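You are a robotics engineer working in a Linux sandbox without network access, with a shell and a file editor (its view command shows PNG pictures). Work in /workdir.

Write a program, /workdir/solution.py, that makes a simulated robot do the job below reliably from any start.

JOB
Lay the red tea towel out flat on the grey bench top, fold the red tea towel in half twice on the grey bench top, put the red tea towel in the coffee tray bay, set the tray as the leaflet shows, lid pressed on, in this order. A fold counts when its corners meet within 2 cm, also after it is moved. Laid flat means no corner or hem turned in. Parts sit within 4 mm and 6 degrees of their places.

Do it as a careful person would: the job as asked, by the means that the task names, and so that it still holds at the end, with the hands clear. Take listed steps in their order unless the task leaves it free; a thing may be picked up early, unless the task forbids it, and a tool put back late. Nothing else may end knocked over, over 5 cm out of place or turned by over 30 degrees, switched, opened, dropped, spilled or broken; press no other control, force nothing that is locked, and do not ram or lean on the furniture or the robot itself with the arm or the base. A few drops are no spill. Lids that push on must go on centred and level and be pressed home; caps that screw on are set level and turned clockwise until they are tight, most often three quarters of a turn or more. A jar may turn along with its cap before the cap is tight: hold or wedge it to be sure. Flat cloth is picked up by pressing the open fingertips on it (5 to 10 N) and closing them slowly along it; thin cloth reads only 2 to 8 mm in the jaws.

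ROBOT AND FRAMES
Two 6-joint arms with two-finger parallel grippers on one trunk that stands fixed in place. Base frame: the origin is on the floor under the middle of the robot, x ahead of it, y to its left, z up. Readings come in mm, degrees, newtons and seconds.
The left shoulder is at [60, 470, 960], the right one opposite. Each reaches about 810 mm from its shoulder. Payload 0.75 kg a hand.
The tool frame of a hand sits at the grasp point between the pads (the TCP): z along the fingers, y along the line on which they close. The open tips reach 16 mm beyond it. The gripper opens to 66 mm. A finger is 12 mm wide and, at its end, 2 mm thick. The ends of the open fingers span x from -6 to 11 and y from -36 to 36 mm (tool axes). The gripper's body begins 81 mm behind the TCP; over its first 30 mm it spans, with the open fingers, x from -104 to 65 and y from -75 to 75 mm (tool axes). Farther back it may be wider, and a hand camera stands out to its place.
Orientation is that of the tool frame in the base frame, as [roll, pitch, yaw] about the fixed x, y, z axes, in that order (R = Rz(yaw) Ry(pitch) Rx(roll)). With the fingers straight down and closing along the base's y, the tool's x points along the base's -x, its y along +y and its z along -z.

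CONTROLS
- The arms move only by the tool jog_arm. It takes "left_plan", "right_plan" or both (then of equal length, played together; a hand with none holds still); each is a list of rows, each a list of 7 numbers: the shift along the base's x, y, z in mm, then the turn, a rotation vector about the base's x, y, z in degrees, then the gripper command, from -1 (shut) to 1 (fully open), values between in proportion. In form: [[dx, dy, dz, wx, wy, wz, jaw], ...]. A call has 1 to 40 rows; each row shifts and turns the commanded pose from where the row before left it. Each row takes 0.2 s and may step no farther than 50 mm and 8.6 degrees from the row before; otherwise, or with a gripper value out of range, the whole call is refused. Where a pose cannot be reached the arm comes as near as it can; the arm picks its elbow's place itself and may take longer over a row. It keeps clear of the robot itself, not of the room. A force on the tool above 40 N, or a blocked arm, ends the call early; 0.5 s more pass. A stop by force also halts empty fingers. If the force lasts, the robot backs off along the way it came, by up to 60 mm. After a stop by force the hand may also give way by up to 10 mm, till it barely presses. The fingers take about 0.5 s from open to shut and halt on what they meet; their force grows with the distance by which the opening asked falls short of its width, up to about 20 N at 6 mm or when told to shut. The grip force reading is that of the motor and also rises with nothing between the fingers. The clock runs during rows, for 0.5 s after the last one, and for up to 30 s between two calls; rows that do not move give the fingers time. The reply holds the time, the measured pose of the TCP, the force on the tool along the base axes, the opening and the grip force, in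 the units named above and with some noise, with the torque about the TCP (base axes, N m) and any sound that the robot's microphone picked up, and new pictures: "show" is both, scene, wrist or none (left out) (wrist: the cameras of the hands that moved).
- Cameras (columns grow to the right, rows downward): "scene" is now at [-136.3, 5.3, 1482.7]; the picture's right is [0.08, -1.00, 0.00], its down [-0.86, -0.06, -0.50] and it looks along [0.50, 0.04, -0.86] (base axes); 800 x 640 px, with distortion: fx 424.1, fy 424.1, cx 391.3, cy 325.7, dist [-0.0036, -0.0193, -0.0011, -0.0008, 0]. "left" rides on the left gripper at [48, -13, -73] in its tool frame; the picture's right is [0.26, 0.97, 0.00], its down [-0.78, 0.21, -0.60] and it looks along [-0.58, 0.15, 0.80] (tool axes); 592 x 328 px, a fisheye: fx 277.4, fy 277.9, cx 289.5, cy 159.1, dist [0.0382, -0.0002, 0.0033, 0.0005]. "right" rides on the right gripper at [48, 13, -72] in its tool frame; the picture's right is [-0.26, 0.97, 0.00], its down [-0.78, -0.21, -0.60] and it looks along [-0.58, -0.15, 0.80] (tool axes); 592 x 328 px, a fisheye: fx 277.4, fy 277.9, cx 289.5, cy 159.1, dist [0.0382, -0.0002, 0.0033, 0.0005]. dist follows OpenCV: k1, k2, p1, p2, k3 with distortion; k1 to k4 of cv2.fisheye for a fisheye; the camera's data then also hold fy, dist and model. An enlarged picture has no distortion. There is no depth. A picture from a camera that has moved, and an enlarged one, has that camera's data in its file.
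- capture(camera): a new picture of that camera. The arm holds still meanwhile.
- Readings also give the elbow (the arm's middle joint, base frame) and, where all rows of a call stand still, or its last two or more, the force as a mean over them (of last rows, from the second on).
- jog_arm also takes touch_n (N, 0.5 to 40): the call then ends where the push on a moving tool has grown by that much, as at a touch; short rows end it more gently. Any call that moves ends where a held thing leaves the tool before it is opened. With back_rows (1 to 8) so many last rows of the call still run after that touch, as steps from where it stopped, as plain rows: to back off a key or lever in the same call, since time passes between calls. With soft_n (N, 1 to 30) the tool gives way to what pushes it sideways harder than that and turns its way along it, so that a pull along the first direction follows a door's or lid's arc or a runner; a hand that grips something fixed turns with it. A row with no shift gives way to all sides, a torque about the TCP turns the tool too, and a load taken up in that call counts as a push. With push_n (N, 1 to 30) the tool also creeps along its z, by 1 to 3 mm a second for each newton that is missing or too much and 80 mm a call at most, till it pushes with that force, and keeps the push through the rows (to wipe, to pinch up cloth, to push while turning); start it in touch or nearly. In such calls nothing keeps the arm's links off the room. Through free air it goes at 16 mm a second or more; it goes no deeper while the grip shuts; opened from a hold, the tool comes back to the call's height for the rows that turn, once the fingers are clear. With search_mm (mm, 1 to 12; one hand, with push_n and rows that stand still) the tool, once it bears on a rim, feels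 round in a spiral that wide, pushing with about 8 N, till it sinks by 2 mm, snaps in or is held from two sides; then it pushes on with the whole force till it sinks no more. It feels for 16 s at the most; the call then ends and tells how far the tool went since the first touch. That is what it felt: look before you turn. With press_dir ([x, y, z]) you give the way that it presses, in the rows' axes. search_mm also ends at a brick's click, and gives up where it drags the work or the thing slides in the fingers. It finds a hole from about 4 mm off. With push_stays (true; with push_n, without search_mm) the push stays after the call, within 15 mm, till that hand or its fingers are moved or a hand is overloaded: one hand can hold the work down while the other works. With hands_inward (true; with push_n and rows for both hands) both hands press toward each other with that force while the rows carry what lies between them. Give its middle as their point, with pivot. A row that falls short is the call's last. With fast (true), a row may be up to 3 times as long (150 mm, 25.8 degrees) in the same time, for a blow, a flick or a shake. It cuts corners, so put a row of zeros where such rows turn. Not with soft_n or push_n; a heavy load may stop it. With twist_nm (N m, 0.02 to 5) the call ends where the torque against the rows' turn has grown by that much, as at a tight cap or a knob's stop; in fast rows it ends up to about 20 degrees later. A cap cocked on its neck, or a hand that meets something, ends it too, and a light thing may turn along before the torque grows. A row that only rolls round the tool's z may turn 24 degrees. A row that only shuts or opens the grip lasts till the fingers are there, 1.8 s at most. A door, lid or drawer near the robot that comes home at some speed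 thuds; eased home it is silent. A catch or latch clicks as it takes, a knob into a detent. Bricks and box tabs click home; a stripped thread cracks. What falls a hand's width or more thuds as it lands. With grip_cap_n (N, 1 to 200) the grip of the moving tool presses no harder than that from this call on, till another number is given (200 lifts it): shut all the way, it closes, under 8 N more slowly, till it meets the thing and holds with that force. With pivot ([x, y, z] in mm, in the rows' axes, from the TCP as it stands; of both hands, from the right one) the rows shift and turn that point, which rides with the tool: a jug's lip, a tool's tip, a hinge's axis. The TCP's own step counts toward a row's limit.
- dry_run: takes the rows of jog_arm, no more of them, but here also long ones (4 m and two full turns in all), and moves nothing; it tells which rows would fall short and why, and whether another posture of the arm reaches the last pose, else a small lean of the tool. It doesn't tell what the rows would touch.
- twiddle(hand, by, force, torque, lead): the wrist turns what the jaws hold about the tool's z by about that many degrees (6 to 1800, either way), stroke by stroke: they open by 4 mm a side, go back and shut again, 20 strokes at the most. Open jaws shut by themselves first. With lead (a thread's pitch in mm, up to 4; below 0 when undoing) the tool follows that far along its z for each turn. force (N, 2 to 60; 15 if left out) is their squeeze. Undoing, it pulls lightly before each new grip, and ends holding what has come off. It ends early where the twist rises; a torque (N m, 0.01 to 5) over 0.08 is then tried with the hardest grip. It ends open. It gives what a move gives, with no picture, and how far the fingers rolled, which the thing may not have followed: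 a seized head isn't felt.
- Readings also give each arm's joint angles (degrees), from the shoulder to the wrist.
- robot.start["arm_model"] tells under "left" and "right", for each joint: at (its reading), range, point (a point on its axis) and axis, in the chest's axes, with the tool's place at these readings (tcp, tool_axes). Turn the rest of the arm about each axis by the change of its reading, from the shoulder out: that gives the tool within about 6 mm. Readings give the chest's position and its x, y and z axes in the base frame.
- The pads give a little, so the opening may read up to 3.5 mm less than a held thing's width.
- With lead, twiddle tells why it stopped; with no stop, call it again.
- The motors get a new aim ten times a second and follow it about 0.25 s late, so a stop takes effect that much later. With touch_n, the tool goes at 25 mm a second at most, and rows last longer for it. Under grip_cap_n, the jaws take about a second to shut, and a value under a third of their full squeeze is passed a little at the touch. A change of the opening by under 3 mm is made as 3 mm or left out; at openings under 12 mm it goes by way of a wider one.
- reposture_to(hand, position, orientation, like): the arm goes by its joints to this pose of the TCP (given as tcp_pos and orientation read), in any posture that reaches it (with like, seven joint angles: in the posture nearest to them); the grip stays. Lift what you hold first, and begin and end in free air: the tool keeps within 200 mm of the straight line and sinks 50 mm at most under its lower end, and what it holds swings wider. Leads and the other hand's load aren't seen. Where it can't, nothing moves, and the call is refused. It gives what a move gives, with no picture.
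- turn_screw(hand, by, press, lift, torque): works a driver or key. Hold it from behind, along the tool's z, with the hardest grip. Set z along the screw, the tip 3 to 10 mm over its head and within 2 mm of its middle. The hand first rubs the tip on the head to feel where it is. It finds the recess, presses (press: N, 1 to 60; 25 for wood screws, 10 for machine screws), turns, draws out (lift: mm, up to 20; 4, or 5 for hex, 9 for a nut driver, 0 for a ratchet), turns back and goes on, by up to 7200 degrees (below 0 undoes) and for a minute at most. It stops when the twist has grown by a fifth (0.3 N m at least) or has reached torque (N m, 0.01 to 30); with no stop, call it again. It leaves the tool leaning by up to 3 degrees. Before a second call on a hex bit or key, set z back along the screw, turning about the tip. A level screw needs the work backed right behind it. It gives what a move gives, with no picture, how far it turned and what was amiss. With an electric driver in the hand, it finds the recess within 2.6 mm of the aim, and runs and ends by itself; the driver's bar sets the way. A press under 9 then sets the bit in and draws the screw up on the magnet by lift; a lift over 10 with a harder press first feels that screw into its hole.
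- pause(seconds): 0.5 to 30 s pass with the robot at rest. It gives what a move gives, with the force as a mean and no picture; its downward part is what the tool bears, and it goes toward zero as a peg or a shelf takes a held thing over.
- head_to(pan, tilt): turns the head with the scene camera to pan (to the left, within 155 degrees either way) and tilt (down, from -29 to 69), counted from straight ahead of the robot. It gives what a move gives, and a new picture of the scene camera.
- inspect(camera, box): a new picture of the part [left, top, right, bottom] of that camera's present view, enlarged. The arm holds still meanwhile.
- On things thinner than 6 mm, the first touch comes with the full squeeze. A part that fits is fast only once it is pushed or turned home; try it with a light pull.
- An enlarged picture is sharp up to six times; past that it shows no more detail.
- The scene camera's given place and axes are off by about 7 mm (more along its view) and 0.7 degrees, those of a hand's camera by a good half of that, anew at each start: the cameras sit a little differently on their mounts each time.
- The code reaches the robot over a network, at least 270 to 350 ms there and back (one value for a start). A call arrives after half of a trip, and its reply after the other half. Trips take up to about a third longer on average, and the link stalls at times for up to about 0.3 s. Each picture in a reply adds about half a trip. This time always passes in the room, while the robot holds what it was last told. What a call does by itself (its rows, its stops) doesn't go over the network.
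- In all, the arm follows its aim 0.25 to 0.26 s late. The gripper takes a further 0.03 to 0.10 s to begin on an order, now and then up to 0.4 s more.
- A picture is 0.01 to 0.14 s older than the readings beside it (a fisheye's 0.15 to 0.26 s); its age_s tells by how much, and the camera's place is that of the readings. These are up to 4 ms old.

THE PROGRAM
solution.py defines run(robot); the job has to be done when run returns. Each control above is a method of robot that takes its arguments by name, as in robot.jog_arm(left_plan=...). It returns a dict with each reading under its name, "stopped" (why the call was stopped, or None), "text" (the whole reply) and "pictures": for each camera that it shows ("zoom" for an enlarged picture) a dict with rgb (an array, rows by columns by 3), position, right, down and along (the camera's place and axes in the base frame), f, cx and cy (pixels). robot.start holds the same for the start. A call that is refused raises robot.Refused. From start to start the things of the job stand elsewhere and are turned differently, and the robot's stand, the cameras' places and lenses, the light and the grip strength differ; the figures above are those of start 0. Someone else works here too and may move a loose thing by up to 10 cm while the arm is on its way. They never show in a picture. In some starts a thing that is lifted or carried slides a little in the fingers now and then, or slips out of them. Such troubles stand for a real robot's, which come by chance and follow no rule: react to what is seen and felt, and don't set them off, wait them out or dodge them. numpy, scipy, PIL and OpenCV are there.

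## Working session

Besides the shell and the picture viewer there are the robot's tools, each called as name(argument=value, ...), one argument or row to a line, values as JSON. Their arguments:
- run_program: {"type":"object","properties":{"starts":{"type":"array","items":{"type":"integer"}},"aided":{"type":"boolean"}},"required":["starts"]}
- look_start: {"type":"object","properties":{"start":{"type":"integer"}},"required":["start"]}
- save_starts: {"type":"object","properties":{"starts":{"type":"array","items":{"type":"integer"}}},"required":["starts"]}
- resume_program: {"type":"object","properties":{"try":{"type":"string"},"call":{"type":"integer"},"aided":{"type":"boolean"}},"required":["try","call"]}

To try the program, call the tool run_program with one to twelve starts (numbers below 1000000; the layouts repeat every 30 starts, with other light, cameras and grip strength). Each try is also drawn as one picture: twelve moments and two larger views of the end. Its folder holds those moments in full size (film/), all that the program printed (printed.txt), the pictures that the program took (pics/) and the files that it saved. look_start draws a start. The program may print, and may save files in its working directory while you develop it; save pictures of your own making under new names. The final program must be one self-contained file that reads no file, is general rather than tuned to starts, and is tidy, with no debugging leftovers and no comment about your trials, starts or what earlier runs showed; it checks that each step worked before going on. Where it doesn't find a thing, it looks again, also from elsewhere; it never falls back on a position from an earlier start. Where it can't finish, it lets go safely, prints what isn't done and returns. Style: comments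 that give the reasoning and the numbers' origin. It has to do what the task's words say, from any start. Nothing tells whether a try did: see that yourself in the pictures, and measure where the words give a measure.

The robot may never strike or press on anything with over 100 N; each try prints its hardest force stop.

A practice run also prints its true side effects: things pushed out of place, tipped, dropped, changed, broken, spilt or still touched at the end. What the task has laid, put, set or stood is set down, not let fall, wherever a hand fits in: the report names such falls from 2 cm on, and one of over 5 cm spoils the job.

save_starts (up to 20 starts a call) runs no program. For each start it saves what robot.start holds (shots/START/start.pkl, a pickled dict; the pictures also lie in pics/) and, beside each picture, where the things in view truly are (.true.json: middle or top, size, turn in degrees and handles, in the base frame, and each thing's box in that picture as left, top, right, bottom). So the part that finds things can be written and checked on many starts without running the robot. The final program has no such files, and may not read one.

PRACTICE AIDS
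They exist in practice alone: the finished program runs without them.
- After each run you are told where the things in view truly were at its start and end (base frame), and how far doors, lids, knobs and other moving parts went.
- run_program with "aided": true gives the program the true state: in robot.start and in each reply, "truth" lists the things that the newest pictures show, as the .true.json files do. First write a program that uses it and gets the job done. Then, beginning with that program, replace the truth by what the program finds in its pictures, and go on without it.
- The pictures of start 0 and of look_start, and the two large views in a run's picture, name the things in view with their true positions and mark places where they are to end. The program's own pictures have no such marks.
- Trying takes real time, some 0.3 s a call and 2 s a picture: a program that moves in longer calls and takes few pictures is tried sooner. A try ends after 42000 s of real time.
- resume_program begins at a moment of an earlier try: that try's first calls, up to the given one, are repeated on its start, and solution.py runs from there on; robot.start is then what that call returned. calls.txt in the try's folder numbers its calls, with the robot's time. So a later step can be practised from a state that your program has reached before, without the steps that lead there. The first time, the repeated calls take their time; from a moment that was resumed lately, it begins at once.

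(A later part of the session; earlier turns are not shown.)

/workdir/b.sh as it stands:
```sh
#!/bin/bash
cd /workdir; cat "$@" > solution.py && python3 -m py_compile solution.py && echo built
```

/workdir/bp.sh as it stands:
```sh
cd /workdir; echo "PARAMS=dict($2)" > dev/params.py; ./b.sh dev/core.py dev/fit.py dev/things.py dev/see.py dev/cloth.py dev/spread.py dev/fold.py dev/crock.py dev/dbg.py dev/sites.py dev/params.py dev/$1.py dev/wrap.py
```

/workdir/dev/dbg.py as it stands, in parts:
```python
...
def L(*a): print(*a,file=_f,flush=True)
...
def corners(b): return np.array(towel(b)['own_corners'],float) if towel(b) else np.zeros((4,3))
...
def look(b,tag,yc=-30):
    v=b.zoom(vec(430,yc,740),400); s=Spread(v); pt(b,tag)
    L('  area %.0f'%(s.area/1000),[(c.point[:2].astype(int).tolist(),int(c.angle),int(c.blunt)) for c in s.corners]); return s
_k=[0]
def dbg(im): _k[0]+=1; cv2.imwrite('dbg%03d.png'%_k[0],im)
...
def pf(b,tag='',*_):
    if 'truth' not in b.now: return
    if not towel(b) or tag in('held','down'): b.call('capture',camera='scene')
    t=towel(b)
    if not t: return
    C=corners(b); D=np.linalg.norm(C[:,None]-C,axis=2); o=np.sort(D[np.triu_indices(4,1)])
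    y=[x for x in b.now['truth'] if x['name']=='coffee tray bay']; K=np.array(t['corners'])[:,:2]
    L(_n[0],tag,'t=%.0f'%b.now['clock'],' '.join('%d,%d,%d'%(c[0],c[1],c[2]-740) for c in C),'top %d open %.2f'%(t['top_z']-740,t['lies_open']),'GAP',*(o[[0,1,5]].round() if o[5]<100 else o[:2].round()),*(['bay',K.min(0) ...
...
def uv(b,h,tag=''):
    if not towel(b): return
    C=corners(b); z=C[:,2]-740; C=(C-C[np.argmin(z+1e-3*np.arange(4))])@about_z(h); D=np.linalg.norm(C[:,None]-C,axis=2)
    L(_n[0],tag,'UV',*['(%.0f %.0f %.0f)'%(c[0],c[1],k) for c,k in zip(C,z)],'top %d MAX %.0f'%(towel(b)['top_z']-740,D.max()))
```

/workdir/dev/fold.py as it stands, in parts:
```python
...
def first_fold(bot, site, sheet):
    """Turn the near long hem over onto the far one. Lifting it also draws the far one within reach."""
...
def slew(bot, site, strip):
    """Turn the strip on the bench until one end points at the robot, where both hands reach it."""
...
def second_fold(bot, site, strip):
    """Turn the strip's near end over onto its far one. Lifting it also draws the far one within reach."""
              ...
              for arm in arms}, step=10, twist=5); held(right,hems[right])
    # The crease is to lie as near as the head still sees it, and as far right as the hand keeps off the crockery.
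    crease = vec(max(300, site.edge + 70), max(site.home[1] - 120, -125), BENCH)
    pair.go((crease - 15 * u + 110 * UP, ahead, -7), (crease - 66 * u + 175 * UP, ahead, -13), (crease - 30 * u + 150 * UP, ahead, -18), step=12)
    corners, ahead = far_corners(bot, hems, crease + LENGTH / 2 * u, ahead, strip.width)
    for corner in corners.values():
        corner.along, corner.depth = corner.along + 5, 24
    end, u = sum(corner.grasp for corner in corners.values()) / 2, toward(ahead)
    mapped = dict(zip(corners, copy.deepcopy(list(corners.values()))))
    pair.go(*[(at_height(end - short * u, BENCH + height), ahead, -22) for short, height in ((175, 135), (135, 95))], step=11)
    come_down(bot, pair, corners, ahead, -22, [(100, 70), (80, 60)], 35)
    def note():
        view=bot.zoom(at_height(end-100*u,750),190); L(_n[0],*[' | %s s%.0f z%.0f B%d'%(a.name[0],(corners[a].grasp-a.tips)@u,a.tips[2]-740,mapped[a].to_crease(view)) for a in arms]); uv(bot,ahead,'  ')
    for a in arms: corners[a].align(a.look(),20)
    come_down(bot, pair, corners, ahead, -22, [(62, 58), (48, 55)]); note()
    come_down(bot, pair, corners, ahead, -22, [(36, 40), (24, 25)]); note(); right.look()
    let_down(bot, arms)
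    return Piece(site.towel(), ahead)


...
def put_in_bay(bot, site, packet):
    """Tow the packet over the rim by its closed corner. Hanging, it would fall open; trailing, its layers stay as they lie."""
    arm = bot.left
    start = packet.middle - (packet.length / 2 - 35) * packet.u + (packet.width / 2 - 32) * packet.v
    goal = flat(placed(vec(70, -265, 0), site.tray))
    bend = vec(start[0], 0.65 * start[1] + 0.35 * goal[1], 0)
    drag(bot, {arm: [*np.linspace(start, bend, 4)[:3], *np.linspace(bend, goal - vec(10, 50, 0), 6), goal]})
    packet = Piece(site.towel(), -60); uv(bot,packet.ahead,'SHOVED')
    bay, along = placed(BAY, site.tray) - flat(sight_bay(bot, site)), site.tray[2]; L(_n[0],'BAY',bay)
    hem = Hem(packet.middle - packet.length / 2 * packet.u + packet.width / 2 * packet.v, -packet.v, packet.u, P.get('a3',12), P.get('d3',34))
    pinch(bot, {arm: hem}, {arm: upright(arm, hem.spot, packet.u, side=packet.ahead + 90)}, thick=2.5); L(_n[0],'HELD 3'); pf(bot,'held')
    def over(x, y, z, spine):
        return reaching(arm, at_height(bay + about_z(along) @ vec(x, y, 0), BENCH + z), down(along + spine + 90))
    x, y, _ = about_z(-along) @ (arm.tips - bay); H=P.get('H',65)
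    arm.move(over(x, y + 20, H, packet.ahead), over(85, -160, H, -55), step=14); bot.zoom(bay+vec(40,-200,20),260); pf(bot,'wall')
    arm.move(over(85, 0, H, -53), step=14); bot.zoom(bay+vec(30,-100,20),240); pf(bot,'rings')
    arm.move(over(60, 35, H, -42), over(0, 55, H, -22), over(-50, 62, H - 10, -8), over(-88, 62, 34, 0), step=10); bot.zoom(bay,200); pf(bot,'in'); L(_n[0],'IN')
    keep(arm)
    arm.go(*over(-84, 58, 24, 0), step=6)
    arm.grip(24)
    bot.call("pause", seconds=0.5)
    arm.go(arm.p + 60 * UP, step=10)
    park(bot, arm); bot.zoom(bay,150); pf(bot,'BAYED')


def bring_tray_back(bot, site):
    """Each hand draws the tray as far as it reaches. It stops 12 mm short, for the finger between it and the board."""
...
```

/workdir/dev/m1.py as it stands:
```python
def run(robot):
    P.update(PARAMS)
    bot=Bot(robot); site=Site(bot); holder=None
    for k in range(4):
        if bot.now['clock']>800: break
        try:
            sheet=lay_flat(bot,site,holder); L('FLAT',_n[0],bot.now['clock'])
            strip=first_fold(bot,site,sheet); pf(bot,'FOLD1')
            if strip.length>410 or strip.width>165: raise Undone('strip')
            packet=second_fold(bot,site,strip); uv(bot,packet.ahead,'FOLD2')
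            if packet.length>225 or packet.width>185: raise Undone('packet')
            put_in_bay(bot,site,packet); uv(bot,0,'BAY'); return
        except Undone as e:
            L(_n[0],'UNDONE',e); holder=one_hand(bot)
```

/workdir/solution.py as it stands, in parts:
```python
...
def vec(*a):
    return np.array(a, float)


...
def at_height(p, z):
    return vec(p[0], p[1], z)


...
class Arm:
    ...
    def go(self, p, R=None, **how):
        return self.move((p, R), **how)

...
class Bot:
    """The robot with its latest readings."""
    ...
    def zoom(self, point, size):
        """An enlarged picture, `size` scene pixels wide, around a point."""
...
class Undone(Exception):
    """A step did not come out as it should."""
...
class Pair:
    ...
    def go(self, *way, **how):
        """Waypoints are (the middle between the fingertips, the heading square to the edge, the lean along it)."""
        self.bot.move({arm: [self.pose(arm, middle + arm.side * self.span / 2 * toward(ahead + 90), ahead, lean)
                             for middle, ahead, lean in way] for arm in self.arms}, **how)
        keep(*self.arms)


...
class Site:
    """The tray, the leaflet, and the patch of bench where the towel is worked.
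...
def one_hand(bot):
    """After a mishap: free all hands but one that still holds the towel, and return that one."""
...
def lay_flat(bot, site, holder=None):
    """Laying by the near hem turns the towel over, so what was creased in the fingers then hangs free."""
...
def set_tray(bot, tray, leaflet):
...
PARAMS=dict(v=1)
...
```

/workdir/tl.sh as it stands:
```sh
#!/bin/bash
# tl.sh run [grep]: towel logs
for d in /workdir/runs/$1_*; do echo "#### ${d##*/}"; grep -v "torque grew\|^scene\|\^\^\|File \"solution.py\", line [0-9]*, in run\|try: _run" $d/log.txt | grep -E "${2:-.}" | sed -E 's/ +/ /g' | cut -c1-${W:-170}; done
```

```bash
cd /workdir && python3 - <<'E'
import re
s=open('dev/fold.py').read()
s=s.replace("[(62, 58), (48, 55)]); note()","[(62, 58), (46, 55)]); note()")
s=s.replace("[(36, 40), (24, 25)]); note(); right.look()","[(31, 40), (19, 25)]); note(); right.look()")
s=s.replace("    mapped = dict(zip(corners, copy.deepcopy(list(corners.values()))))\n    pair.go(*[(at_height(end","    mapped = dict(zip(corners, copy.deepcopy(list(corners.values())))); snap(bot,'far',corners[right].corner)\n    pair.go(*[(at_height(end")
s=s.replace("over(-50, 62, H - 10, -8), over(-88, 62, 34, 0), step=10)","over(-40, 62, H - 10, -8), over(-74, 62, 34, 0), step=10)")
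s=s.replace("arm.go(*over(-84, 58, 24, 0), step=6)","arm.go(*over(-70, 58, 24, 0), step=6)")
s=s.replace("uv(bot,packet.ahead,'SHOVED')","uv(bot,packet.ahead,'SHOVED'); snap(bot,'shoved',packet.middle+60*packet.u-45*packet.v)")
s=s.replace("bot.zoom(bay,150); pf(bot,'BAYED')","snap(bot,'bay',bay+vec(30,-20,0),150); pf(bot,'BAYED')")
s=s.replace("bot.zoom(bay+vec(40,-200,20),260); pf(bot,'wall')","pf(bot,'down')").replace("bot.zoom(bay+vec(30,-100,20),240); pf(bot,'rings')","pf(bot,'down')")
open('dev/fold.py','w').write(s)
open('dev/dbg.py','a').write('''def snap(b,tag,p,size=133):
    v=b.zoom(at_height(p,742),size); _k[0]+=1
    pickle.dump((v.__dict__,corners(b),p),open('snap%03d_%s.pkl'%(_k[0],tag),'wb')); return v
''')
open('dev/m1.py','w').write('''def run(robot):
    P.update(PARAMS)
    bot=Bot(robot); site=Site(bot); holder=None
    for k in range(4):
        if bot.now['clock']>750: return
        try:
            sheet=lay_flat(bot,site,holder); L('FLAT',_n[0],bot.now['clock'])
            strip=first_fold(bot,site,sheet); pf(bot,'FOLD1'); uv(bot,strip.ahead,'  ')
            if strip.length>415 or strip.width>165: raise Undone('strip')
            for s in (1,-1): snap(bot,'strip',strip.middle+s*150*strip.u-30*strip.v)
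            strip=slew(bot,site,strip); pf(bot,'SLEWED')
            for s in (1,-1): snap(bot,'slewed',strip.middle+s*150*strip.u-30*strip.v)
            packet=second_fold(bot,site,strip); uv(bot,packet.ahead,'FOLD2'); snap(bot,'packet',packet.middle+60*packet.u-45*packet.v)
            if packet.length>225 or packet.width>185: raise Undone('packet')
            put_in_bay(bot,site,packet); uv(bot,0,'BAY'); break
        except Undone as e:
            L(_n[0],'UNDONE',e); holder=one_hand(bot)
    if bot.now['clock']>1200: return
    bring_tray_back(bot,site); L(_n[0],'BACK',bot.now['clock'],site.tray-site.home); uv(bot,0,'BACK')
    if bot.now['clock']>900: return
    set_tray(bot,site.tray,site.leaflet)
''')
E
./bp.sh m1 "v=1" && python3 -c "import ast;ast.parse(open('solution.py').read())"
```

```text
built
```

run_program(
  starts=[35,36,37,43,49,50,51,53,54,55,56,57],
  aided=true,
)

```text
start 35: the program ran to its end; ended at 1430 s after 736 calls; force stops 0; side effects: none; picture: runs/163_start35/film.png
truly, at the start (base frame, mm): red tea towel middle [324.0, 334.0, 760.0], its own corners [[370.0, 402.0, 741.0], [414.0, 282.0, 761.0], [206.0, 214.0, 741.0], [286.0, 436.0, 742.0]], 29% lying open; grey bench top top [575.0, 10.0, 740.0], turned -90.0 degrees; coffee tray bay top [395.0, -17.0, 745.0], turned -90.0 degrees; espresso cup middle [265.0, -348.0, 777.0], turned -90.0 degrees; espresso cup middle [349.0, -348.0, 777.0], turned -90.0 degrees; espresso cup middle [265.0, -432.0, 777.0], turned -90.0 degrees; espresso cup middle [350.0, -441.0, 777.0], turned 134.0 degrees; sugar pot middle [433.0, -348.0, 779.0], turned -90.0 degrees; milk flask middle [532.0, -397.0, 786.0], turned -167.0 degrees; sugar pot lid middle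 [470.0, -477.0, 759.0], turned 105.0 degrees; coffee tray middle [395.0, -100.0, 755.0], turned -90.0 degrees; crockery board middle [385.0, -390.0, 744.0], turned -90.0 degrees; leaflet middle [711.0, -218.0, 873.0], turned -91.0 degrees
truly, at the end (base frame, mm): red tea towel middle [389.0, -7.0, 749.0], its own corners [[480.0, -91.0, 747.0], [473.0, -68.0, 755.0], [479.0, -70.0, 755.0], [473.0, -83.0, 759.0]], 27% lying open; grey bench top top [575.0, 10.0, 740.0], turned -90.0 degrees; coffee tray bay top [384.0, 2.0, 745.0], turned -89.0 degrees; espresso cup middle [389.0, -215.0, 775.0], turned -163.0 degrees; espresso cup middle [388.0, -139.0, 775.0], turned -62.0 degrees; espresso cup middle [311.0, -219.0, 775.0], turned -116.0 degrees; espresso cup middle [311.0, -138.0, 775.0], turned 162.0 degrees; sugar pot middle [464.0, -136.0, 777.0], turned -67.0 degrees; milk flask middle [467.0, -214.0, 784.0], turned -147.0 degrees; sugar pot lid middle [464.0, -136.0, 816.0], turned 147.0 degrees; crockery board middle [385.0, -390.0, 744.0], turned -90.0 degrees

start 36: the program ran to its end; ended at 1270 s after 604 calls; force stops 0; side effects: none; picture: runs/163_start36/film.png
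truly, at the start (base frame, mm): red tea towel middle [418.0, 301.0, 760.0], its own corners [[425.0, 365.0, 741.0], [528.0, 279.0, 758.0], [436.0, 148.0, 741.0], [334.0, 353.0, 743.0]], 31% lying open; grey bench top top [575.0, 60.0, 740.0], turned -90.0 degrees; coffee tray bay top [395.0, 33.0, 745.0], turned -90.0 degrees; espresso cup middle [265.0, -298.0, 777.0], turned -90.0 degrees; espresso cup middle [349.0, -298.0, 777.0], turned -90.0 degrees; espresso cup middle [265.0, -382.0, 777.0], turned -90.0 degrees; espresso cup middle [349.0, -382.0, 777.0], turned -90.0 degrees; sugar pot middle [433.0, -298.0, 779.0], turned -90.0 degrees; milk flask middle [531.0, -344.0, 786.0], turned 66.0 degrees; sugar pot lid middle [436.0, -410.0, 762.0], turned -176.0 degrees; coffee tray middle [395.0, -50.0, 755.0], turned -90.0 degrees; crockery board middle [385.0, -340.0, 744.0], turned -90.0 degrees; leaflet middle [705.0, -130.0, 873.0], turned -90.0 degrees
truly, at the end (base frame, mm): red tea towel middle [393.0, 35.0, 755.0], its own corners [[480.0, -44.0, 750.0], [452.0, -58.0, 756.0], [491.0, -37.0, 747.0], [452.0, -53.0, 752.0]], 24% lying open; grey bench top top [575.0, 60.0, 740.0], turned -90.0 degrees; coffee tray bay top [396.0, 36.0, 745.0], turned -90.0 degrees; espresso cup middle [395.0, -180.0, 775.0], turned -68.0 degrees; espresso cup middle [396.0, -103.0, 775.0], turned -72.0 degrees; espresso cup middle [318.0, -182.0, 775.0], turned -141.0 degrees; espresso cup middle [319.0, -104.0, 775.0], turned -52.0 degrees; sugar pot middle [473.0, -104.0, 777.0], turned -70.0 degrees; milk flask middle [473.0, -181.0, 784.0], turned 86.0 degrees; sugar pot lid middle [473.0, -104.0, 816.0], turned -141.0 degrees

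start 37: the program ran to its end; ended at 962 s after 507 calls; force stops 0; side effects: none; picture: runs/163_start37/film.png
truly, at the start (base frame, mm): red tea towel middle [429.0, 237.0, 763.0], its own corners [[457.0, 295.0, 756.0], [516.0, 193.0, 782.0], [414.0, 199.0, 805.0], [359.0, 314.0, 742.0]], 23% lying open; grey bench top top [575.0, -40.0, 740.0], turned -90.0 degrees; coffee tray bay top [395.0, -67.0, 745.0], turned -90.0 degrees; espresso cup middle [289.0, -430.0, 777.0], turned 126.0 degrees; espresso cup middle [364.0, -399.0, 777.0], turned -88.0 degrees; espresso cup middle [298.0, -531.0, 774.0], turned -76.0 degrees; espresso cup middle [387.0, -483.0, 777.0], turned -109.0 degrees; sugar pot middle [448.0, -396.0, 779.0], turned -88.0 degrees; milk flask middle [529.0, -394.0, 786.0], turned -88.0 degrees; sugar pot lid middle [487.0, -486.0, 762.0], turned 32.0 degrees; coffee tray middle [395.0, -150.0, 755.0], turned -90.0 degrees; crockery board middle [401.0, -440.0, 744.0], turned -88.0 degrees; leaflet middle [708.0, -238.0, 873.0], turned -91.0 degrees
truly, at the end (base frame, mm): red tea towel middle [406.0, -62.0, 751.0], its own corners [[483.0, -143.0, 758.0], [484.0, -149.0, 766.0], [473.0, -148.0, 766.0], [476.0, -143.0, 761.0]], 27% lying open; grey bench top top [575.0, -40.0, 740.0], turned -90.0 degrees; coffee tray bay top [412.0, -50.0, 745.0], turned -94.0 degrees; espresso cup middle [289.0, -430.0, 777.0], turned 126.0 degrees; espresso cup middle [364.0, -399.0, 777.0], turned -88.0 degrees; espresso cup middle [298.0, -531.0, 774.0], turned -76.0 degrees; espresso cup middle [387.0, -483.0, 777.0], turned -109.0 degrees; sugar pot middle [448.0, -396.0, 779.0], turned -88.0 degrees; milk flask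 middle [529.0, -394.0, 786.0], turned -88.0 degrees; sugar pot lid middle [487.0, -486.0, 762.0], turned 32.0 degrees; crockery board middle [401.0, -440.0, 744.0], turned -88.0 degrees

start 43: the program ran to its end; ended at 760 s after 387 calls; force stops 0; side effects: none; picture: runs/163_start43/film.png
truly, at the start (base frame, mm): red tea towel middle [395.0, 299.0, 761.0], its own corners [[399.0, 365.0, 741.0], [497.0, 290.0, 760.0], [428.0, 177.0, 741.0], [333.0, 362.0, 742.0]], 28% lying open; grey bench top top [575.0, 60.0, 740.0], turned -90.0 degrees; coffee tray bay top [395.0, 33.0, 745.0], turned -90.0 degrees; espresso cup middle [268.0, -304.0, 777.0], turned -90.0 degrees; espresso cup middle [352.0, -304.0, 777.0], turned -90.0 degrees; espresso cup middle [267.0, -388.0, 777.0], turned -90.0 degrees; espresso cup middle [540.0, -391.0, 777.0], turned 71.0 degrees; sugar pot middle [436.0, -305.0, 779.0], turned -90.0 degrees; milk flask middle [550.0, -304.0, 786.0], turned 107.0 degrees; sugar pot lid middle [370.0, -379.0, 762.0], turned -8.0 degrees; coffee tray middle [395.0, -50.0, 755.0], turned -90.0 degrees; crockery board middle [387.0, -347.0, 744.0], turned -90.0 degrees; leaflet middle [705.0, -130.0, 873.0], turned -90.0 degrees
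truly, at the end (base frame, mm): red tea towel middle [351.0, 27.0, 759.0], its own corners [[319.0, 141.0, 741.0], [271.0, 76.0, 741.0], [372.0, -17.0, 744.0], [406.0, 50.0, 756.0]], 21% lying open; grey bench top top [575.0, 60.0, 740.0], turned -90.0 degrees; coffee tray bay top [397.0, 564.0, 745.0], turned -91.0 degrees; espresso cup middle [268.0, -304.0, 777.0], turned -90.0 degrees; espresso cup middle [352.0, -304.0, 777.0], turned -90.0 degrees; espresso cup middle [267.0, -388.0, 777.0], turned -90.0 degrees; espresso cup middle [540.0, -391.0, 777.0], turned 71.0 degrees; sugar pot middle [436.0, -305.0, 779.0], turned -90.0 degrees; milk flask middle [550.0, -304.0, 786.0], turned 107.0 degrees; sugar pot lid middle [370.0, -379.0, 762.0], turned -8.0 degrees; coffee tray middle [396.0, 480.0, 755.0], turned -91.0 degrees

start 49: the program ran to its end; ended at 780 s after 390 calls; force stops 0; side effects: none; picture: runs/163_start49/film.png
truly, at the start (base frame, mm): red tea towel middle [464.0, 206.0, 764.0], its own corners [[469.0, 278.0, 741.0], [572.0, 200.0, 756.0], [502.0, 86.0, 741.0], [401.0, 262.0, 742.0]], 28% lying open; grey bench top top [675.0, -40.0, 740.0], turned -90.0 degrees; coffee tray bay top [495.0, -67.0, 745.0], turned -90.0 degrees; espresso cup middle [365.0, -398.0, 777.0], turned -90.0 degrees; espresso cup middle [449.0, -398.0, 777.0], turned -90.0 degrees; espresso cup middle [365.0, -482.0, 777.0], turned -90.0 degrees; espresso cup middle [449.0, -482.0, 777.0], turned -90.0 degrees; sugar pot middle [548.0, -405.0, 779.0], turned 46.0 degrees; milk flask middle [642.0, -423.0, 786.0], turned 55.0 degrees; sugar pot lid middle [640.0, -507.0, 762.0], turned -71.0 degrees; coffee tray middle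 [495.0, -150.0, 755.0], turned -90.0 degrees; crockery board middle [485.0, -440.0, 744.0], turned -90.0 degrees; leaflet middle [805.0, -230.0, 873.0], turned -90.0 degrees
truly, at the end (base frame, mm): red tea towel middle [546.0, 48.0, 745.0], its own corners [[539.0, -74.0, 741.0], [551.0, -48.0, 746.0], [557.0, -71.0, 743.0], [536.0, -55.0, 752.0]], 27% lying open; grey bench top top [675.0, -40.0, 740.0], turned -90.0 degrees; coffee tray bay top [488.0, 461.0, 745.0], turned -91.0 degrees; espresso cup middle [365.0, -398.0, 777.0], turned -90.0 degrees; espresso cup middle [449.0, -398.0, 777.0], turned -90.0 degrees; espresso cup middle [365.0, -482.0, 777.0], turned -90.0 degrees; espresso cup middle [449.0, -482.0, 777.0], turned -90.0 degrees; sugar pot middle [548.0, -405.0, 779.0], turned 46.0 degrees; milk flask middle [642.0, -423.0, 786.0], turned 55.0 degrees; sugar pot lid middle [640.0, -507.0, 762.0], turned -71.0 degrees; crockery board middle [485.0, -440.0, 744.0], turned -90.0 degrees
truly, parts that move: brown carton back bottom flap turns from 90 (shut) to 0 (open) degrees: 0 at the start, 0 to 0 on the way, 0 at the end; brown carton front bottom flap turns from 90 (shut) to 0 (open) degrees: 0 at the start, 0 to 0 on the way, 0 at the end; brown carton left bottom flap turns from 90 (shut) to 0 (open) degrees: 0 at the start, 0 to 0 on the way, 0 at the end; brown carton right bottom flap turns from 90 (shut) to 0 (open) degrees: -0 at the start, -0 to -0 on the way, -0 at the end

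start 50: the program ran to its end; ended at 1377 s after 682 calls; force stops 0; side effects: none; picture: runs/163_start50/film.png
truly, at the start (base frame, mm): red tea towel middle [497.0, 391.0, 761.0], its own corners [[488.0, 453.0, 741.0], [603.0, 355.0, 771.0], [508.0, 350.0, 763.0], [431.0, 467.0, 741.0]], 28% lying open; grey bench top top [675.0, 60.0, 740.0], turned -90.0 degrees; coffee tray bay top [495.0, 33.0, 745.0], turned -90.0 degrees; espresso cup middle [375.0, -308.0, 777.0], turned -87.0 degrees; espresso cup middle [459.0, -304.0, 777.0], turned -87.0 degrees; espresso cup middle [379.0, -392.0, 777.0], turned -87.0 degrees; espresso cup middle [626.0, -428.0, 774.0], turned 18.0 degrees; sugar pot middle [543.0, -300.0, 779.0], turned -87.0 degrees; milk flask middle [624.0, -296.0, 786.0], turned -87.0 degrees; sugar pot lid middle [538.0, -426.0, 760.0], turned 88.0 degrees; coffee tray middle [495.0, -50.0, 755.0], turned -90.0 degrees; crockery board middle [497.0, -344.0, 744.0], turned -87.0 degrees
truly, at the end (base frame, mm): red tea towel middle [476.0, 43.0, 757.0], its own corners [[563.0, 2.0, 750.0], [523.0, 41.0, 749.0], [557.0, -23.0, 754.0], [563.0, -34.0, 750.0]], 21% lying open; grey bench top top [675.0, 60.0, 740.0], turned -90.0 degrees; espresso cup middle [495.0, -170.0, 775.0], turned -78.0 degrees; espresso cup middle [491.0, -93.0, 775.0], turned -68.0 degrees; espresso cup middle [417.0, -173.0, 775.0], turned -60.0 degrees; espresso cup middle [413.0, -97.0, 775.0], turned 68.0 degrees; sugar pot middle [566.0, -90.0, 777.0], turned -67.0 degrees; milk flask middle [572.0, -167.0, 784.0], turned -74.0 degrees; sugar pot lid middle [566.0, -90.0, 816.0], turned 127.0 degrees
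truly, parts that move: brown carton left bottom flap turns from 90 (shut) to 0 (open) degrees: 0 at the start, 0 to 0 on the way, 0 at the end; brown carton front bottom flap turns from 90 (shut) to 0 (open) degrees: 0 at the start, 0 to 0 on the way, 0 at the end; brown carton back bottom flap turns from 90 (shut) to 0 (open) degrees: 0 at the start, 0 to 0 on the way, 0 at the end; brown carton right bottom flap turns from 90 (shut) to 0 (open) degrees: -0 at the start, -0 to -0 on the way, -0 at the end

start 51: the program ran to its end; ended at 1330 s after 682 calls; force stops 0; side effects: none; picture: runs/163_start51/film.png
truly, at the start (base frame, mm): red tea towel middle [423.0, 412.0, 760.0], its own corners [[483.0, 474.0, 746.0], [518.0, 366.0, 763.0], [398.0, 283.0, 741.0], [390.0, 517.0, 742.0]], 27% lying open; grey bench top top [575.0, 110.0, 740.0], turned -90.0 degrees; coffee tray bay top [395.0, 83.0, 745.0], turned -90.0 degrees; espresso cup middle [265.0, -248.0, 777.0], turned -90.0 degrees; espresso cup middle [349.0, -248.0, 777.0], turned -90.0 degrees; espresso cup middle [265.0, -332.0, 777.0], turned -90.0 degrees; espresso cup middle [406.0, -343.0, 777.0], turned 67.0 degrees; sugar pot middle [433.0, -248.0, 779.0], turned -90.0 degrees; milk flask middle [573.0, -272.0, 782.0], turned 178.0 degrees; sugar pot lid middle [492.0, -343.0, 762.0], turned -119.0 degrees; coffee tray middle [395.0, 0.0, 755.0], turned -90.0 degrees; crockery board middle [385.0, -290.0, 744.0], turned -90.0 degrees; leaflet middle [709.0, -98.0, 873.0], turned -91.0 degrees
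truly, at the end (base frame, mm): red tea towel middle [377.0, 592.0, 751.0], its own corners [[464.0, 518.0, 753.0], [449.0, 522.0, 764.0], [460.0, 505.0, 766.0], [445.0, 516.0, 758.0]], 26% lying open; grey bench top top [575.0, 110.0, 740.0], turned -90.0 degrees; coffee tray bay top [380.0, 606.0, 745.0], turned -94.0 degrees; espresso cup middle [265.0, -248.0, 777.0], turned -90.0 degrees; espresso cup middle [349.0, -248.0, 777.0], turned -90.0 degrees; espresso cup middle [265.0, -332.0, 777.0], turned -90.0 degrees; espresso cup middle [406.0, -343.0, 777.0], turned 67.0 degrees; sugar pot middle [433.0, -248.0, 779.0], turned -90.0 degrees; milk flask middle [573.0, -272.0, 782.0], turned 178.0 degrees; sugar pot lid middle [492.0, -343.0, 762.0], turned -119.0 degrees; coffee tray middle [373.0, 523.0, 755.0], turned -94.0 degrees

start 53: the program ran to its end; ended at 1298 s after 687 calls; force stops 0; side effects: none; picture: runs/163_start53/film.png
truly, at the start (base frame, mm): red tea towel middle [402.0, 314.0, 762.0], its own corners [[451.0, 376.0, 741.0], [490.0, 273.0, 763.0], [409.0, 289.0, 778.0], [356.0, 415.0, 741.0]], 22% lying open; grey bench top top [625.0, 10.0, 740.0], turned -90.0 degrees; coffee tray bay top [445.0, -17.0, 745.0], turned -90.0 degrees; espresso cup middle [315.0, -348.0, 777.0], turned -90.0 degrees; espresso cup middle [399.0, -348.0, 777.0], turned -90.0 degrees; espresso cup middle [315.0, -432.0, 777.0], turned -90.0 degrees; espresso cup middle [399.0, -432.0, 777.0], turned -90.0 degrees; sugar pot middle [470.0, -338.0, 779.0], turned -109.0 degrees; milk flask middle [565.0, -348.0, 786.0], turned -90.0 degrees; sugar pot lid middle [578.0, -430.0, 762.0], turned 41.0 degrees; coffee tray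 middle [445.0, -100.0, 755.0], turned -90.0 degrees; crockery board middle [435.0, -390.0, 744.0], turned -90.0 degrees
truly, at the end (base frame, mm): red tea towel middle [404.0, -9.0, 750.0], its own corners [[500.0, -84.0, 747.0], [476.0, -80.0, 752.0], [490.0, -79.0, 752.0], [500.0, -87.0, 749.0]], 26% lying open; grey bench top top [625.0, 10.0, 740.0], turned -90.0 degrees; coffee tray bay top [423.0, -4.0, 745.0], turned -85.0 degrees; espresso cup middle [443.0, -221.0, 775.0], turned -103.0 degrees; espresso cup middle [437.0, -144.0, 775.0], turned -65.0 degrees; espresso cup middle [367.0, -228.0, 775.0], turned -79.0 degrees; espresso cup middle [360.0, -150.0, 775.0], turned -49.0 degrees; sugar pot middle [512.0, -136.0, 777.0], turned -91.0 degrees; milk flask middle [520.0, -216.0, 784.0], turned -76.0 degrees; sugar pot lid middle [512.0, -136.0, 817.0], turned 73.0 degrees

start 54: the program ran to its end; ended at 1013 s after 505 calls; force stops 0; side effects: none; picture: runs/163_start54/film.png
truly, at the start (base frame, mm): red tea towel middle [351.0, 340.0, 760.0], its own corners [[351.0, 416.0, 741.0], [458.0, 342.0, 771.0], [360.0, 194.0, 741.0], [285.0, 406.0, 742.0]], 29% lying open; grey bench top top [575.0, 60.0, 740.0], turned -90.0 degrees; coffee tray bay top [395.0, 33.0, 745.0], turned -90.0 degrees; espresso cup middle [273.0, -290.0, 777.0], turned -89.0 degrees; espresso cup middle [358.0, -332.0, 777.0], turned 0.0 degrees; espresso cup middle [274.0, -374.0, 777.0], turned -89.0 degrees; espresso cup middle [355.0, -418.0, 775.0], turned -156.0 degrees; sugar pot middle [441.0, -288.0, 779.0], turned -89.0 degrees; milk flask middle [516.0, -338.0, 786.0], turned -51.0 degrees; sugar pot lid middle [442.0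, -372.0, 762.0], turned -89.0 degrees; coffee tray middle [395.0, -50.0, 755.0], turned -90.0 degrees; crockery board middle [394.0, -330.0, 744.0], turned -89.0 degrees; leaflet middle [705.0, -130.0, 873.0], turned -90.0 degrees
truly, at the end (base frame, mm): red tea towel middle [388.0, 43.0, 750.0], its own corners [[469.0, -44.0, 754.0], [456.0, -37.0, 756.0], [471.0, -36.0, 755.0], [470.0, -44.0, 756.0]], 27% lying open; grey bench top top [575.0, 60.0, 740.0], turned -90.0 degrees; coffee tray bay top [401.0, 52.0, 745.0], turned -91.0 degrees; espresso cup middle [273.0, -290.0, 777.0], turned -89.0 degrees; espresso cup middle [358.0, -332.0, 777.0], turned 0.0 degrees; espresso cup middle [274.0, -374.0, 777.0], turned -89.0 degrees; espresso cup middle [355.0, -418.0, 775.0], turned -156.0 degrees; sugar pot middle [441.0, -288.0, 779.0], turned -89.0 degrees; milk flask middle [516.0, -338.0, 786.0], turned -51.0 degrees; sugar pot lid middle [442.0, -372.0, 762.0], turned -89.0 degrees

start 55: the program ran to its end; ended at 1320 s after 695 calls; force stops 0; side effects: none; picture: runs/163_start55/film.png
truly, at the start (base frame, mm): red tea towel middle [525.0, 385.0, 763.0], its own corners [[554.0, 440.0, 753.0], [624.0, 331.0, 764.0], [534.0, 353.0, 789.0], [464.0, 463.0, 741.0]], 26% lying open; grey bench top top [675.0, 60.0, 740.0], turned -90.0 degrees; coffee tray bay top [495.0, 33.0, 745.0], turned -90.0 degrees; espresso cup middle [365.0, -298.0, 777.0], turned -90.0 degrees; espresso cup middle [449.0, -337.0, 777.0], turned -70.0 degrees; espresso cup middle [394.0, -430.0, 774.0], turned 12.0 degrees; espresso cup middle [632.0, -386.0, 777.0], turned 153.0 degrees; sugar pot middle [533.0, -298.0, 779.0],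 turned -90.0 degrees; milk flask middle [670.0, -305.0, 782.0], turned -6.0 degrees; sugar pot lid middle [533.0, -382.0, 762.0], turned -90.0 degrees; coffee tray middle [495.0, -50.0, 755.0], turned -90.0 degrees; crockery board middle [485.0, -340.0, 744.0], turned -90.0 degrees
truly, at the end (base frame, mm): red tea towel middle [511.0, 24.0, 749.0], its own corners [[601.0, -55.0, 749.0], [604.0, -48.0, 751.0], [599.0, -48.0, 752.0], [600.0, -56.0, 747.0]], 26% lying open; grey bench top top [675.0, 60.0, 740.0], turned -90.0 degrees; coffee tray bay top [513.0, 36.0, 745.0], turned -93.0 degrees; espresso cup middle [503.0, -181.0, 775.0], turned -84.0 degrees; espresso cup middle [506.0, -103.0, 775.0], turned -40.0 degrees; espresso cup middle [425.0, -176.0, 775.0], turned 50.0 degrees; espresso cup middle [429.0, -99.0, 775.0], turned -169.0 degrees; sugar pot middle [582.0, -107.0, 777.0], turned -76.0 degrees; milk flask middle [580.0, -185.0, 784.0], turned 4.0 degrees; sugar pot lid middle [582.0, -108.0, 817.0], turned -67.0 degrees
truly, parts that move: brown carton left bottom flap turns from 90 (shut) to 0 (open) degrees: 0 at the start, 0 to 0 on the way, 0 at the end; brown carton front bottom flap turns from 90 (shut) to 0 (open) degrees: 0 at the start, 0 to 0 on the way, 0 at the end; brown carton back bottom flap turns from 90 (shut) to 0 (open) degrees: 0 at the start, 0 to 0 on the way, 0 at the end; brown carton right bottom flap turns from 90 (shut) to 0 (open) degrees: -0 at the start, -0 to -0 on the way, -0 at the end

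start 56: the program ran to its end; ended at 1290 s after 630 calls; force stops 1, the hardest at 40 N; side effects: none; picture: runs/163_start56/film.png
truly, at the start (base frame, mm): red tea towel middle [454.0, 261.0, 761.0], its own corners [[445.0, 329.0, 741.0], [549.0, 266.0, 748.0], [446.0, 202.0, 794.0], [331.0, 311.0, 741.0]], 27% lying open; grey bench top top [625.0, -40.0, 740.0], turned -90.0 degrees; coffee tray bay top [445.0, -67.0, 745.0], turned -90.0 degrees; espresso cup middle [315.0, -398.0, 777.0], turned -90.0 degrees; espresso cup middle [395.0, -411.0, 777.0], turned 120.0 degrees; espresso cup middle [322.0, -505.0, 777.0], turned -94.0 degrees; espresso cup middle [404.0, -502.0, 777.0], turned 109.0 degrees; sugar pot middle [483.0, -398.0, 779.0], turned -90.0 degrees; milk flask middle [619.0, -444.0, 782.0], turned -147.0 degrees; sugar pot lid middle [495.0, -480.0, 762.0], turned -91.0 degrees; coffee tray middle [445.0, -150.0, 755.0], turned -90.0 degrees; crockery board middle [435.0, -440.0, 744.0], turned -90.0 degrees; leaflet middle [755.0, -230.0, 873.0], turned -90.0 degrees
truly, at the end (base frame, mm): red tea towel middle [450.0, -63.0, 754.0], its own corners [[539.0, -140.0, 768.0], [539.0, -129.0, 754.0], [473.0, -82.0, 750.0], [549.0, -139.0, 762.0]], 26% lying open; grey bench top top [625.0, -40.0, 740.0], turned -90.0 degrees; coffee tray bay top [435.0, -48.0, 745.0], turned -88.0 degrees; espresso cup middle [442.0, -264.0, 775.0], turned -100.0 degrees; espresso cup middle [439.0, -188.0, 775.0], turned 146.0 degrees; espresso cup middle [365.0, -267.0, 775.0], turned -36.0 degrees; espresso cup middle [364.0, -189.0, 775.0], turned 158.0 degrees; sugar pot middle [516.0, -186.0, 777.0], turned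 -66.0 degrees; milk flask middle [520.0, -263.0, 784.0], turned -131.0 degrees; sugar pot lid middle [516.0, -186.0, 817.0], turned -58.0 degrees; crockery board middle [435.0, -440.0, 744.0], turned -90.0 degrees

start 57: the program ran to its end; ended at 1482 s after 722 calls; force stops 1, the hardest at 50 N; side effects: none; picture: runs/163_start57/film.png
truly, at the start (base frame, mm): red tea towel middle [461.0, 323.0, 764.0], its own corners [[463.0, 369.0, 741.0], [558.0, 223.0, 741.0], [488.0, 284.0, 767.0], [409.0, 405.0, 741.0]], 23% lying open; grey bench top top [625.0, 60.0, 740.0], turned -90.0 degrees; coffee tray bay top [445.0, 33.0, 745.0], turned -90.0 degrees; espresso cup middle [315.0, -295.0, 777.0], turned -90.0 degrees; espresso cup middle [399.0, -294.0, 777.0], turned -90.0 degrees; espresso cup middle [315.0, -379.0, 777.0], turned -90.0 degrees; espresso cup middle [398.0, -405.0, 777.0], turned 94.0 degrees; sugar pot middle [483.0, -294.0, 779.0], turned -90.0 degrees; milk flask middle [614.0, -339.0, 783.0], turned 3.0 degrees; sugar pot lid middle [504.0, -375.0, 762.0], turned 52.0 degrees; coffee tray middle [445.0, -50.0, 755.0], turned -90.0 degrees; crockery board middle [435.0, -336.0, 744.0], turned -90.0 degrees
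truly, at the end (base frame, mm): red tea towel middle [422.0, 50.0, 753.0], its own corners [[516.0, -40.0, 747.0], [510.0, -3.0, 752.0], [469.0, 83.0, 749.0], [519.0, 25.0, 750.0]], 26% lying open; grey bench top top [625.0, 60.0, 740.0], turned -90.0 degrees; coffee tray bay top [430.0, 37.0, 745.0], turned -87.0 degrees; espresso cup middle [442.0, -179.0, 775.0], turned -92.0 degrees; espresso cup middle [437.0, -101.0, 775.0], turned -73.0 degrees; espresso cup middle [364.0, -185.0, 775.0], turned -87.0 degrees; espresso cup middle [360.0, -106.0, 775.0], turned 133.0 degrees; sugar pot middle [513.0, -100.0, 777.0], turned -71.0 degrees; milk flask middle [520.0, -175.0, 784.0], turned 35.0 degrees; sugar pot lid middle [513.0, -100.0, 816.0], turned 77.0 degrees
```

```bash
cd /workdir; W=130 ./tl.sh 163 "FLAT|FOLD|UNDONE|SLEWED|SHOVED|BAY[E ].*(UV|GAP)|BACK|ALL DONE|FAILED|Error|VAIN|LOST"
```

```text
#### 163_start35
FLAT 115 230.4
163 UNDONE the cloth could not be pinched
FLAT 242 474.2
296 FOLD1 t=555 540,222,1 483,-164,2 477,-161,3 529,220,13 top 13 open 0.52 GAP 7.0 16.0
308 SLEWED t=587 711,169,1 397,-69,1 394,-64,3 704,166,12 top 12 open 0.52 GAP 6.0 13.0
364 FOLD2 UV (0 0 1) (3 10 11) (6 4 12) (-5 -1 12) top 28 MAX 14
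375 SHOVED UV (0 0 1) (1 9 11) (5 5 12) (-5 -1 12) top 25 MAX 14
405 BAYED t=783 483,419,11 478,444,15 484,442,14 475,429,20 top 28 open 0.27 GAP 6.0 16.0 26.0 bay [-101. -97.] [117. 77.]
405 BAY UV (0 0 11) (-5 25 15) (1 23 14) (-8 10 20) top 28 MAX 26
428 BACK 838.5 [-9.1 15.3 1.4]
428 BACK UV (0 0 7) (-8 23 15) (-1 21 15) (-8 8 19) top 24 MAX 26
 VAIN
ALL DONE
#### 163_start36
FLAT 167 349.6
212 FOLD1 t=423 490,-212,1 532,156,11 509,192,1 494,-201,1 top 19 open 0.52 GAP 12.0 44.0
224 SLEWED t=458 399,-54,1 683,194,11 689,236,1 410,-49,1 top 19 open 0.53 GAP 12.0 44.0
280 FOLD2 UV (3 -2 5) (-35 -23 11) (0 0 1) (-17 -12 6) top 43 MAX 44
291 SHOVED UV (3 -3 5) (-35 -24 11) (0 0 1) (-18 -13 6) top 33 MAX 43
319 BAYED t=664 478,480,10 450,465,16 488,486,7 453,473,12 top 46 open 0.24 GAP 9.0 12.0 44.0 bay [-72. -73.] [103. 83.]
319 BAY UV (-10 -6 10) (-38 -21 16) (0 0 7) (-35 -13 12) top 46 MAX 44
341 BACK 718.4 [ 2.8 1.5 -0.4]
341 BACK UV (-11 -7 10) (-39 -22 16) (0 0 7) (-39 -17 12) top 44 MAX 46
ALL DONE
#### 163_start37
FLAT 309 562.8
361 FOLD1 t=640 506,-187,3 480,201,1 497,189,1 505,-198,1 top 17 open 0.51 GAP 11.0 21.0
373 SLEWED t=675 397,-90,3 726,126,1 723,109,1 387,-96,1 top 16 open 0.52 GAP 12.0 17.0
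442 FOLD2 UV (-1 3 5) (0 0 1) (-13 -13 1) (-4 1 6) top 36 MAX 20
453 SHOVED UV (-1 4 5) (0 0 1) (-14 -11 1) (-5 1 7) top 35 MAX 20
484 BAYED t=906 494,387,22 494,376,28 481,373,35 487,387,24 top 47 open 0.26 GAP 7.0 13.0 23.0 bay [-114. -90.] [86. 68.]
484 BAY UV (0 0 22) (0 -11 28) (-13 -14 35) (-7 0 24) top 47 MAX 23
507 BACK 961.2 [12.2 17.7 -3.7]
507 BACK UV (0 0 18) (1 -6 26) (-10 -5 26) (-7 0 21) top 30 MAX 14
#### 163_start43
FLAT 164 341.4
219 UNDONE the cloth could not be pinched
283 UNDONE the near hem does not lie free
381 UNDONE the towel left the fingers
#### 163_start49
123 UNDONE the towel left the fingers
FLAT 253 507.3
302 FOLD1 t=584 530,115,1 504,-270,13 504,-275,15 522,102,12 top 15 open 0.51 GAP 5.0 19.0
314 SLEWED t=619 739,71,1 397,-112,12 391,-114,14 724,70,12 top 14 open 0.51 GAP 7.0 19.0
370 FOLD2 UV (0 0 1) (-15 25 6) (7 17 3) (-17 9 12) top 24 MAX 29
381 SHOVED UV (0 0 1) (-15 24 6) (7 17 3) (-18 8 12) top 24 MAX 29
384 UNDONE it lies out of reach
#### 163_start50
FLAT 231 435.5
294 FOLD1 t=532 468,149,6 430,-227,10 500,-240,1 500,150,9 top 24 open 0.45 GAP 32.0 72.0
306 SLEWED t=569 703,184,4 381,-16,10 413,-82,1 724,159,9 top 24 open 0.46 GAP 33.0 74.0
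363 FOLD2 UV (42 -36 4) (0 0 3) (39 -56 9) (43 -69 5) top 55 MAX 81
374 SHOVED UV (43 -33 4) (0 0 3) (37 -56 8) (45 -67 5) top 58 MAX 81
403 BAYED t=779 565,519,10 530,561,9 556,494,14 562,483,11 top 57 open 0.21 GAP 13.0 27.0 84.0 bay [-114. -88.] [93. 72.]
403 BAY UV (35 -42 10) (0 0 9) (26 -67 14) (32 -78 11) top 57 MAX 84
425 BACK 833.8 [-9.1 10.2 2.5]
425 BACK UV (40 -39 10) (0 0 9) (34 -64 14) (40 -75 10) top 56 MAX 85
ALL DONE
#### 163_start51
86 UNDONE no tip of the triangle lies free
FLAT 201 380.6
261 FOLD1 t=481 525,191,1 482,-181,1 442,-174,32 487,182,18 top 32 open 0.45 GAP 43.0 51.0
273 SLEWED t=513 677,214,1 397,-54,1 370,-21,31 641,228,18 top 31 open 0.45 GAP 42.0 52.0
329 FOLD2 UV (0 0 1) (-165 138 11) (-5 40 4) (-17 35 4) top 27 MAX 216
340 SHOVED UV (0 0 1) (-162 144 1) (-6 39 4) (-18 34 4) top 31 MAX 217
381 UNDONE the cloth could not be pinched
FLAT 527 1025.6
576 FOLD1 t=1099 482,-180,13 499,191,14 508,208,3 493,-179,4 top 21 open 0.52 GAP 14.0 22.0
588 SLEWED t=1132 390,-52,13 670,201,14 689,207,3 399,-58,4 top 20 open 0.52 GAP 14.0 23.0
643 FOLD2 UV (7 13 6) (-18 7 13) (0 0 3) (-12 7 16) top 18 MAX 27
654 SHOVED UV (6 12 6) (-18 7 13) (0 0 3) (-13 6 16) top 18 MAX 25
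682 BAYED t=1329 464,518,13 449,522,24 460,505,26 445,516,18 top 29 open 0.26 GAP 9.0 19.0 20.0 bay [-111. -101.] [112. 76.]
682 BAY UV (0 0 13) (-15 4 24) (-4 -13 26) (-19 -2 18) top 29 MAX 20
#### 163_start53
FLAT 168 332.8
228 FOLD1 t=418 502,191,1 513,-198,1 510,-202,2 510,187,1 top 18 open 0.51 GAP 5.0 9.0
240 SLEWED t=453 739,137,1 430,-102,1 425,-102,2 744,127,1 top 18 open 0.52 GAP 5.0 11.0
296 FOLD2 UV (0 0 1) (-13 -4 6) (1 -5 5) (-2 -9 1) top 21 MAX 14
307 SHOVED UV (0 0 1) (-17 -5 6) (-2 -5 6) (-1 -10 1) top 21 MAX 18
338 BAYED t=653 509,422,7 483,430,12 498,428,12 507,419,8 top 35 open 0.26 GAP 4.0 13.0 28.0 bay [-122. -92.] [93. 86.]
338 BAY UV (0 0 7) (-26 8 12) (-11 6 12) (-2 -3 8) top 35 MAX 28
361 BACK 705.9 [-12.5 7.1 5.1]
361 BACK UV (0 0 7) (-24 4 12) (-10 6 12) (0 -2 9) top 31 MAX 25
ALL DONE
#### 163_start54
134 UNDONE the near hem does not lie free
FLAT 312 626.4
375 FOLD1 t=724 507,190,1 499,-200,1 498,-204,2 501,192,4 top 12 open 0.51 GAP 4.0 7.0
387 SLEWED t=758 676,199,1 385,-64,1 382,-65,2 673,204,3 top 12 open 0.52 GAP 3.0 6.0
442 FOLD2 UV (0 0 1) (-54 10 39) (7 8 3) (-1 3 3) top 39 MAX 71
453 SHOVED UV (0 0 1) (-57 9 38) (6 9 3) (-1 3 3) top 38 MAX 72
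483 BAYED t=958 468,482,20 456,490,18 471,491,18 469,485,20 top 39 open 0.26 GAP 3.0 7.0 15.0 bay [-122. -96.] [100. 77.]
483 BAY UV (12 -8 20) (0 0 18) (15 1 18) (13 -5 20) top 39 MAX 15
505 BACK 1012.3 [ 4.9 18.8 -0.7]
505 BACK UV (0 0 14) (-13 7 16) (2 8 15) (1 0 16) top 26 MAX 16
#### 163_start55
FLAT 195 351.0
245 FOLD1 t=426 512,214,2 507,-178,2 508,-176,1 515,208,1 top 10 open 0.51 GAP 2.0 7.0
257 SLEWED t=460 719,168,2 411,-79,2 413,-79,1 717,163,1 top 10 open 0.52 GAP 2.0 5.0
315 FOLD2 UV (3 2 2) (8 9 6) (5 9 7) (0 0 1) top 18 MAX 13
326 SHOVED UV (3 2 2) (7 9 5) (4 9 7) (0 0 1) top 17 MAX 12
357 BAYED t=662 573,472,9 578,481,11 574,481,13 572,470,7 top 29 open 0.26 GAP 3.0 4.0 13.0 bay [-111. -95.] [98. 74.]
357 BAY UV (1 2 9) (6 11 11) (2 11 13) (0 0 7) top 29 MAX 13
379 BACK 714.5 [15.2 1.7 -2.9]
379 BACK UV (0 2 9) (4 9 11) (-1 8 12) (0 0 7) top 25 MAX 11
 VAIN
ALL DONE
#### 163_start56
FLAT 169 322.7
214 FOLD1 t=400 504,178,1 500,-214,4 478,-219,2 506,172,1 top 19 open 0.50 GAP 6.0 23.0
226 SLEWED t=436 724,111,1 386,-96,4 371,-80,1 720,107,1 top 19 open 0.52 GAP 6.0 22.0
282 FOLD2 UV (-10 -5 2) (-2 8 3) (-141 81 50) (0 0 1) top 57 MAX 170
293 SHOVED UV (-11 -4 2) (-1 8 3) (-146 97 40) (0 0 1) top 50 MAX 180
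322 BAYED t=644 569,405,33 571,414,17 505,458,10 580,408,27 top 42 open 0.26 GAP 13.0 15.0 92.0 bay [-76. -91.] [117. 52.]
322 BAY UV (64 -53 33) (66 -44 17) (0 0 10) (75 -50 27) top 42 MAX 92
344 BACK 701.4 [-10.3 17.4 1.6]
344 BACK UV (66 -59 28) (66 -47 14) (0 0 10) (77 -58 22) top 41 MAX 97
ALL DONE
#### 163_start57
FLAT 157 312.0
218 FOLD1 t=408 501,189,1 511,-196,2 454,-196,6 454,187,4 top 19 open 0.46 GAP 47.0 57.0
230 SLEWED t=442 683,177,1 370,-60,2 339,-13,6 652,212,4 top 19 open 0.46 GAP 47.0 56.0
286 FOLD2 UV (0 0 1) (0 30 12) (-52 102 3) (-3 47 4) top 35 MAX 115
299 SHOVED UV (0 0 1) (-3 27 9) (-55 102 3) (-4 48 4) top 34 MAX 116
341 BAYED t=668 543,501,7 538,538,12 493,621,9 545,565,10 top 46 open 0.25 GAP 28.0 38.0 bay [-106. -74.] [99. 80.]
341 BAY UV (0 0 7) (-5 37 12) (-50 120 9) (2 64 10) top 46 MAX 130
385 BACK 769.8 [-11.1 3.4 3. ]
385 BACK UV (0 0 7) (-7 37 12) (-47 122 9) (3 64 10) top 42 MAX 131
 VAIN
 VAIN
ALL DONE
```

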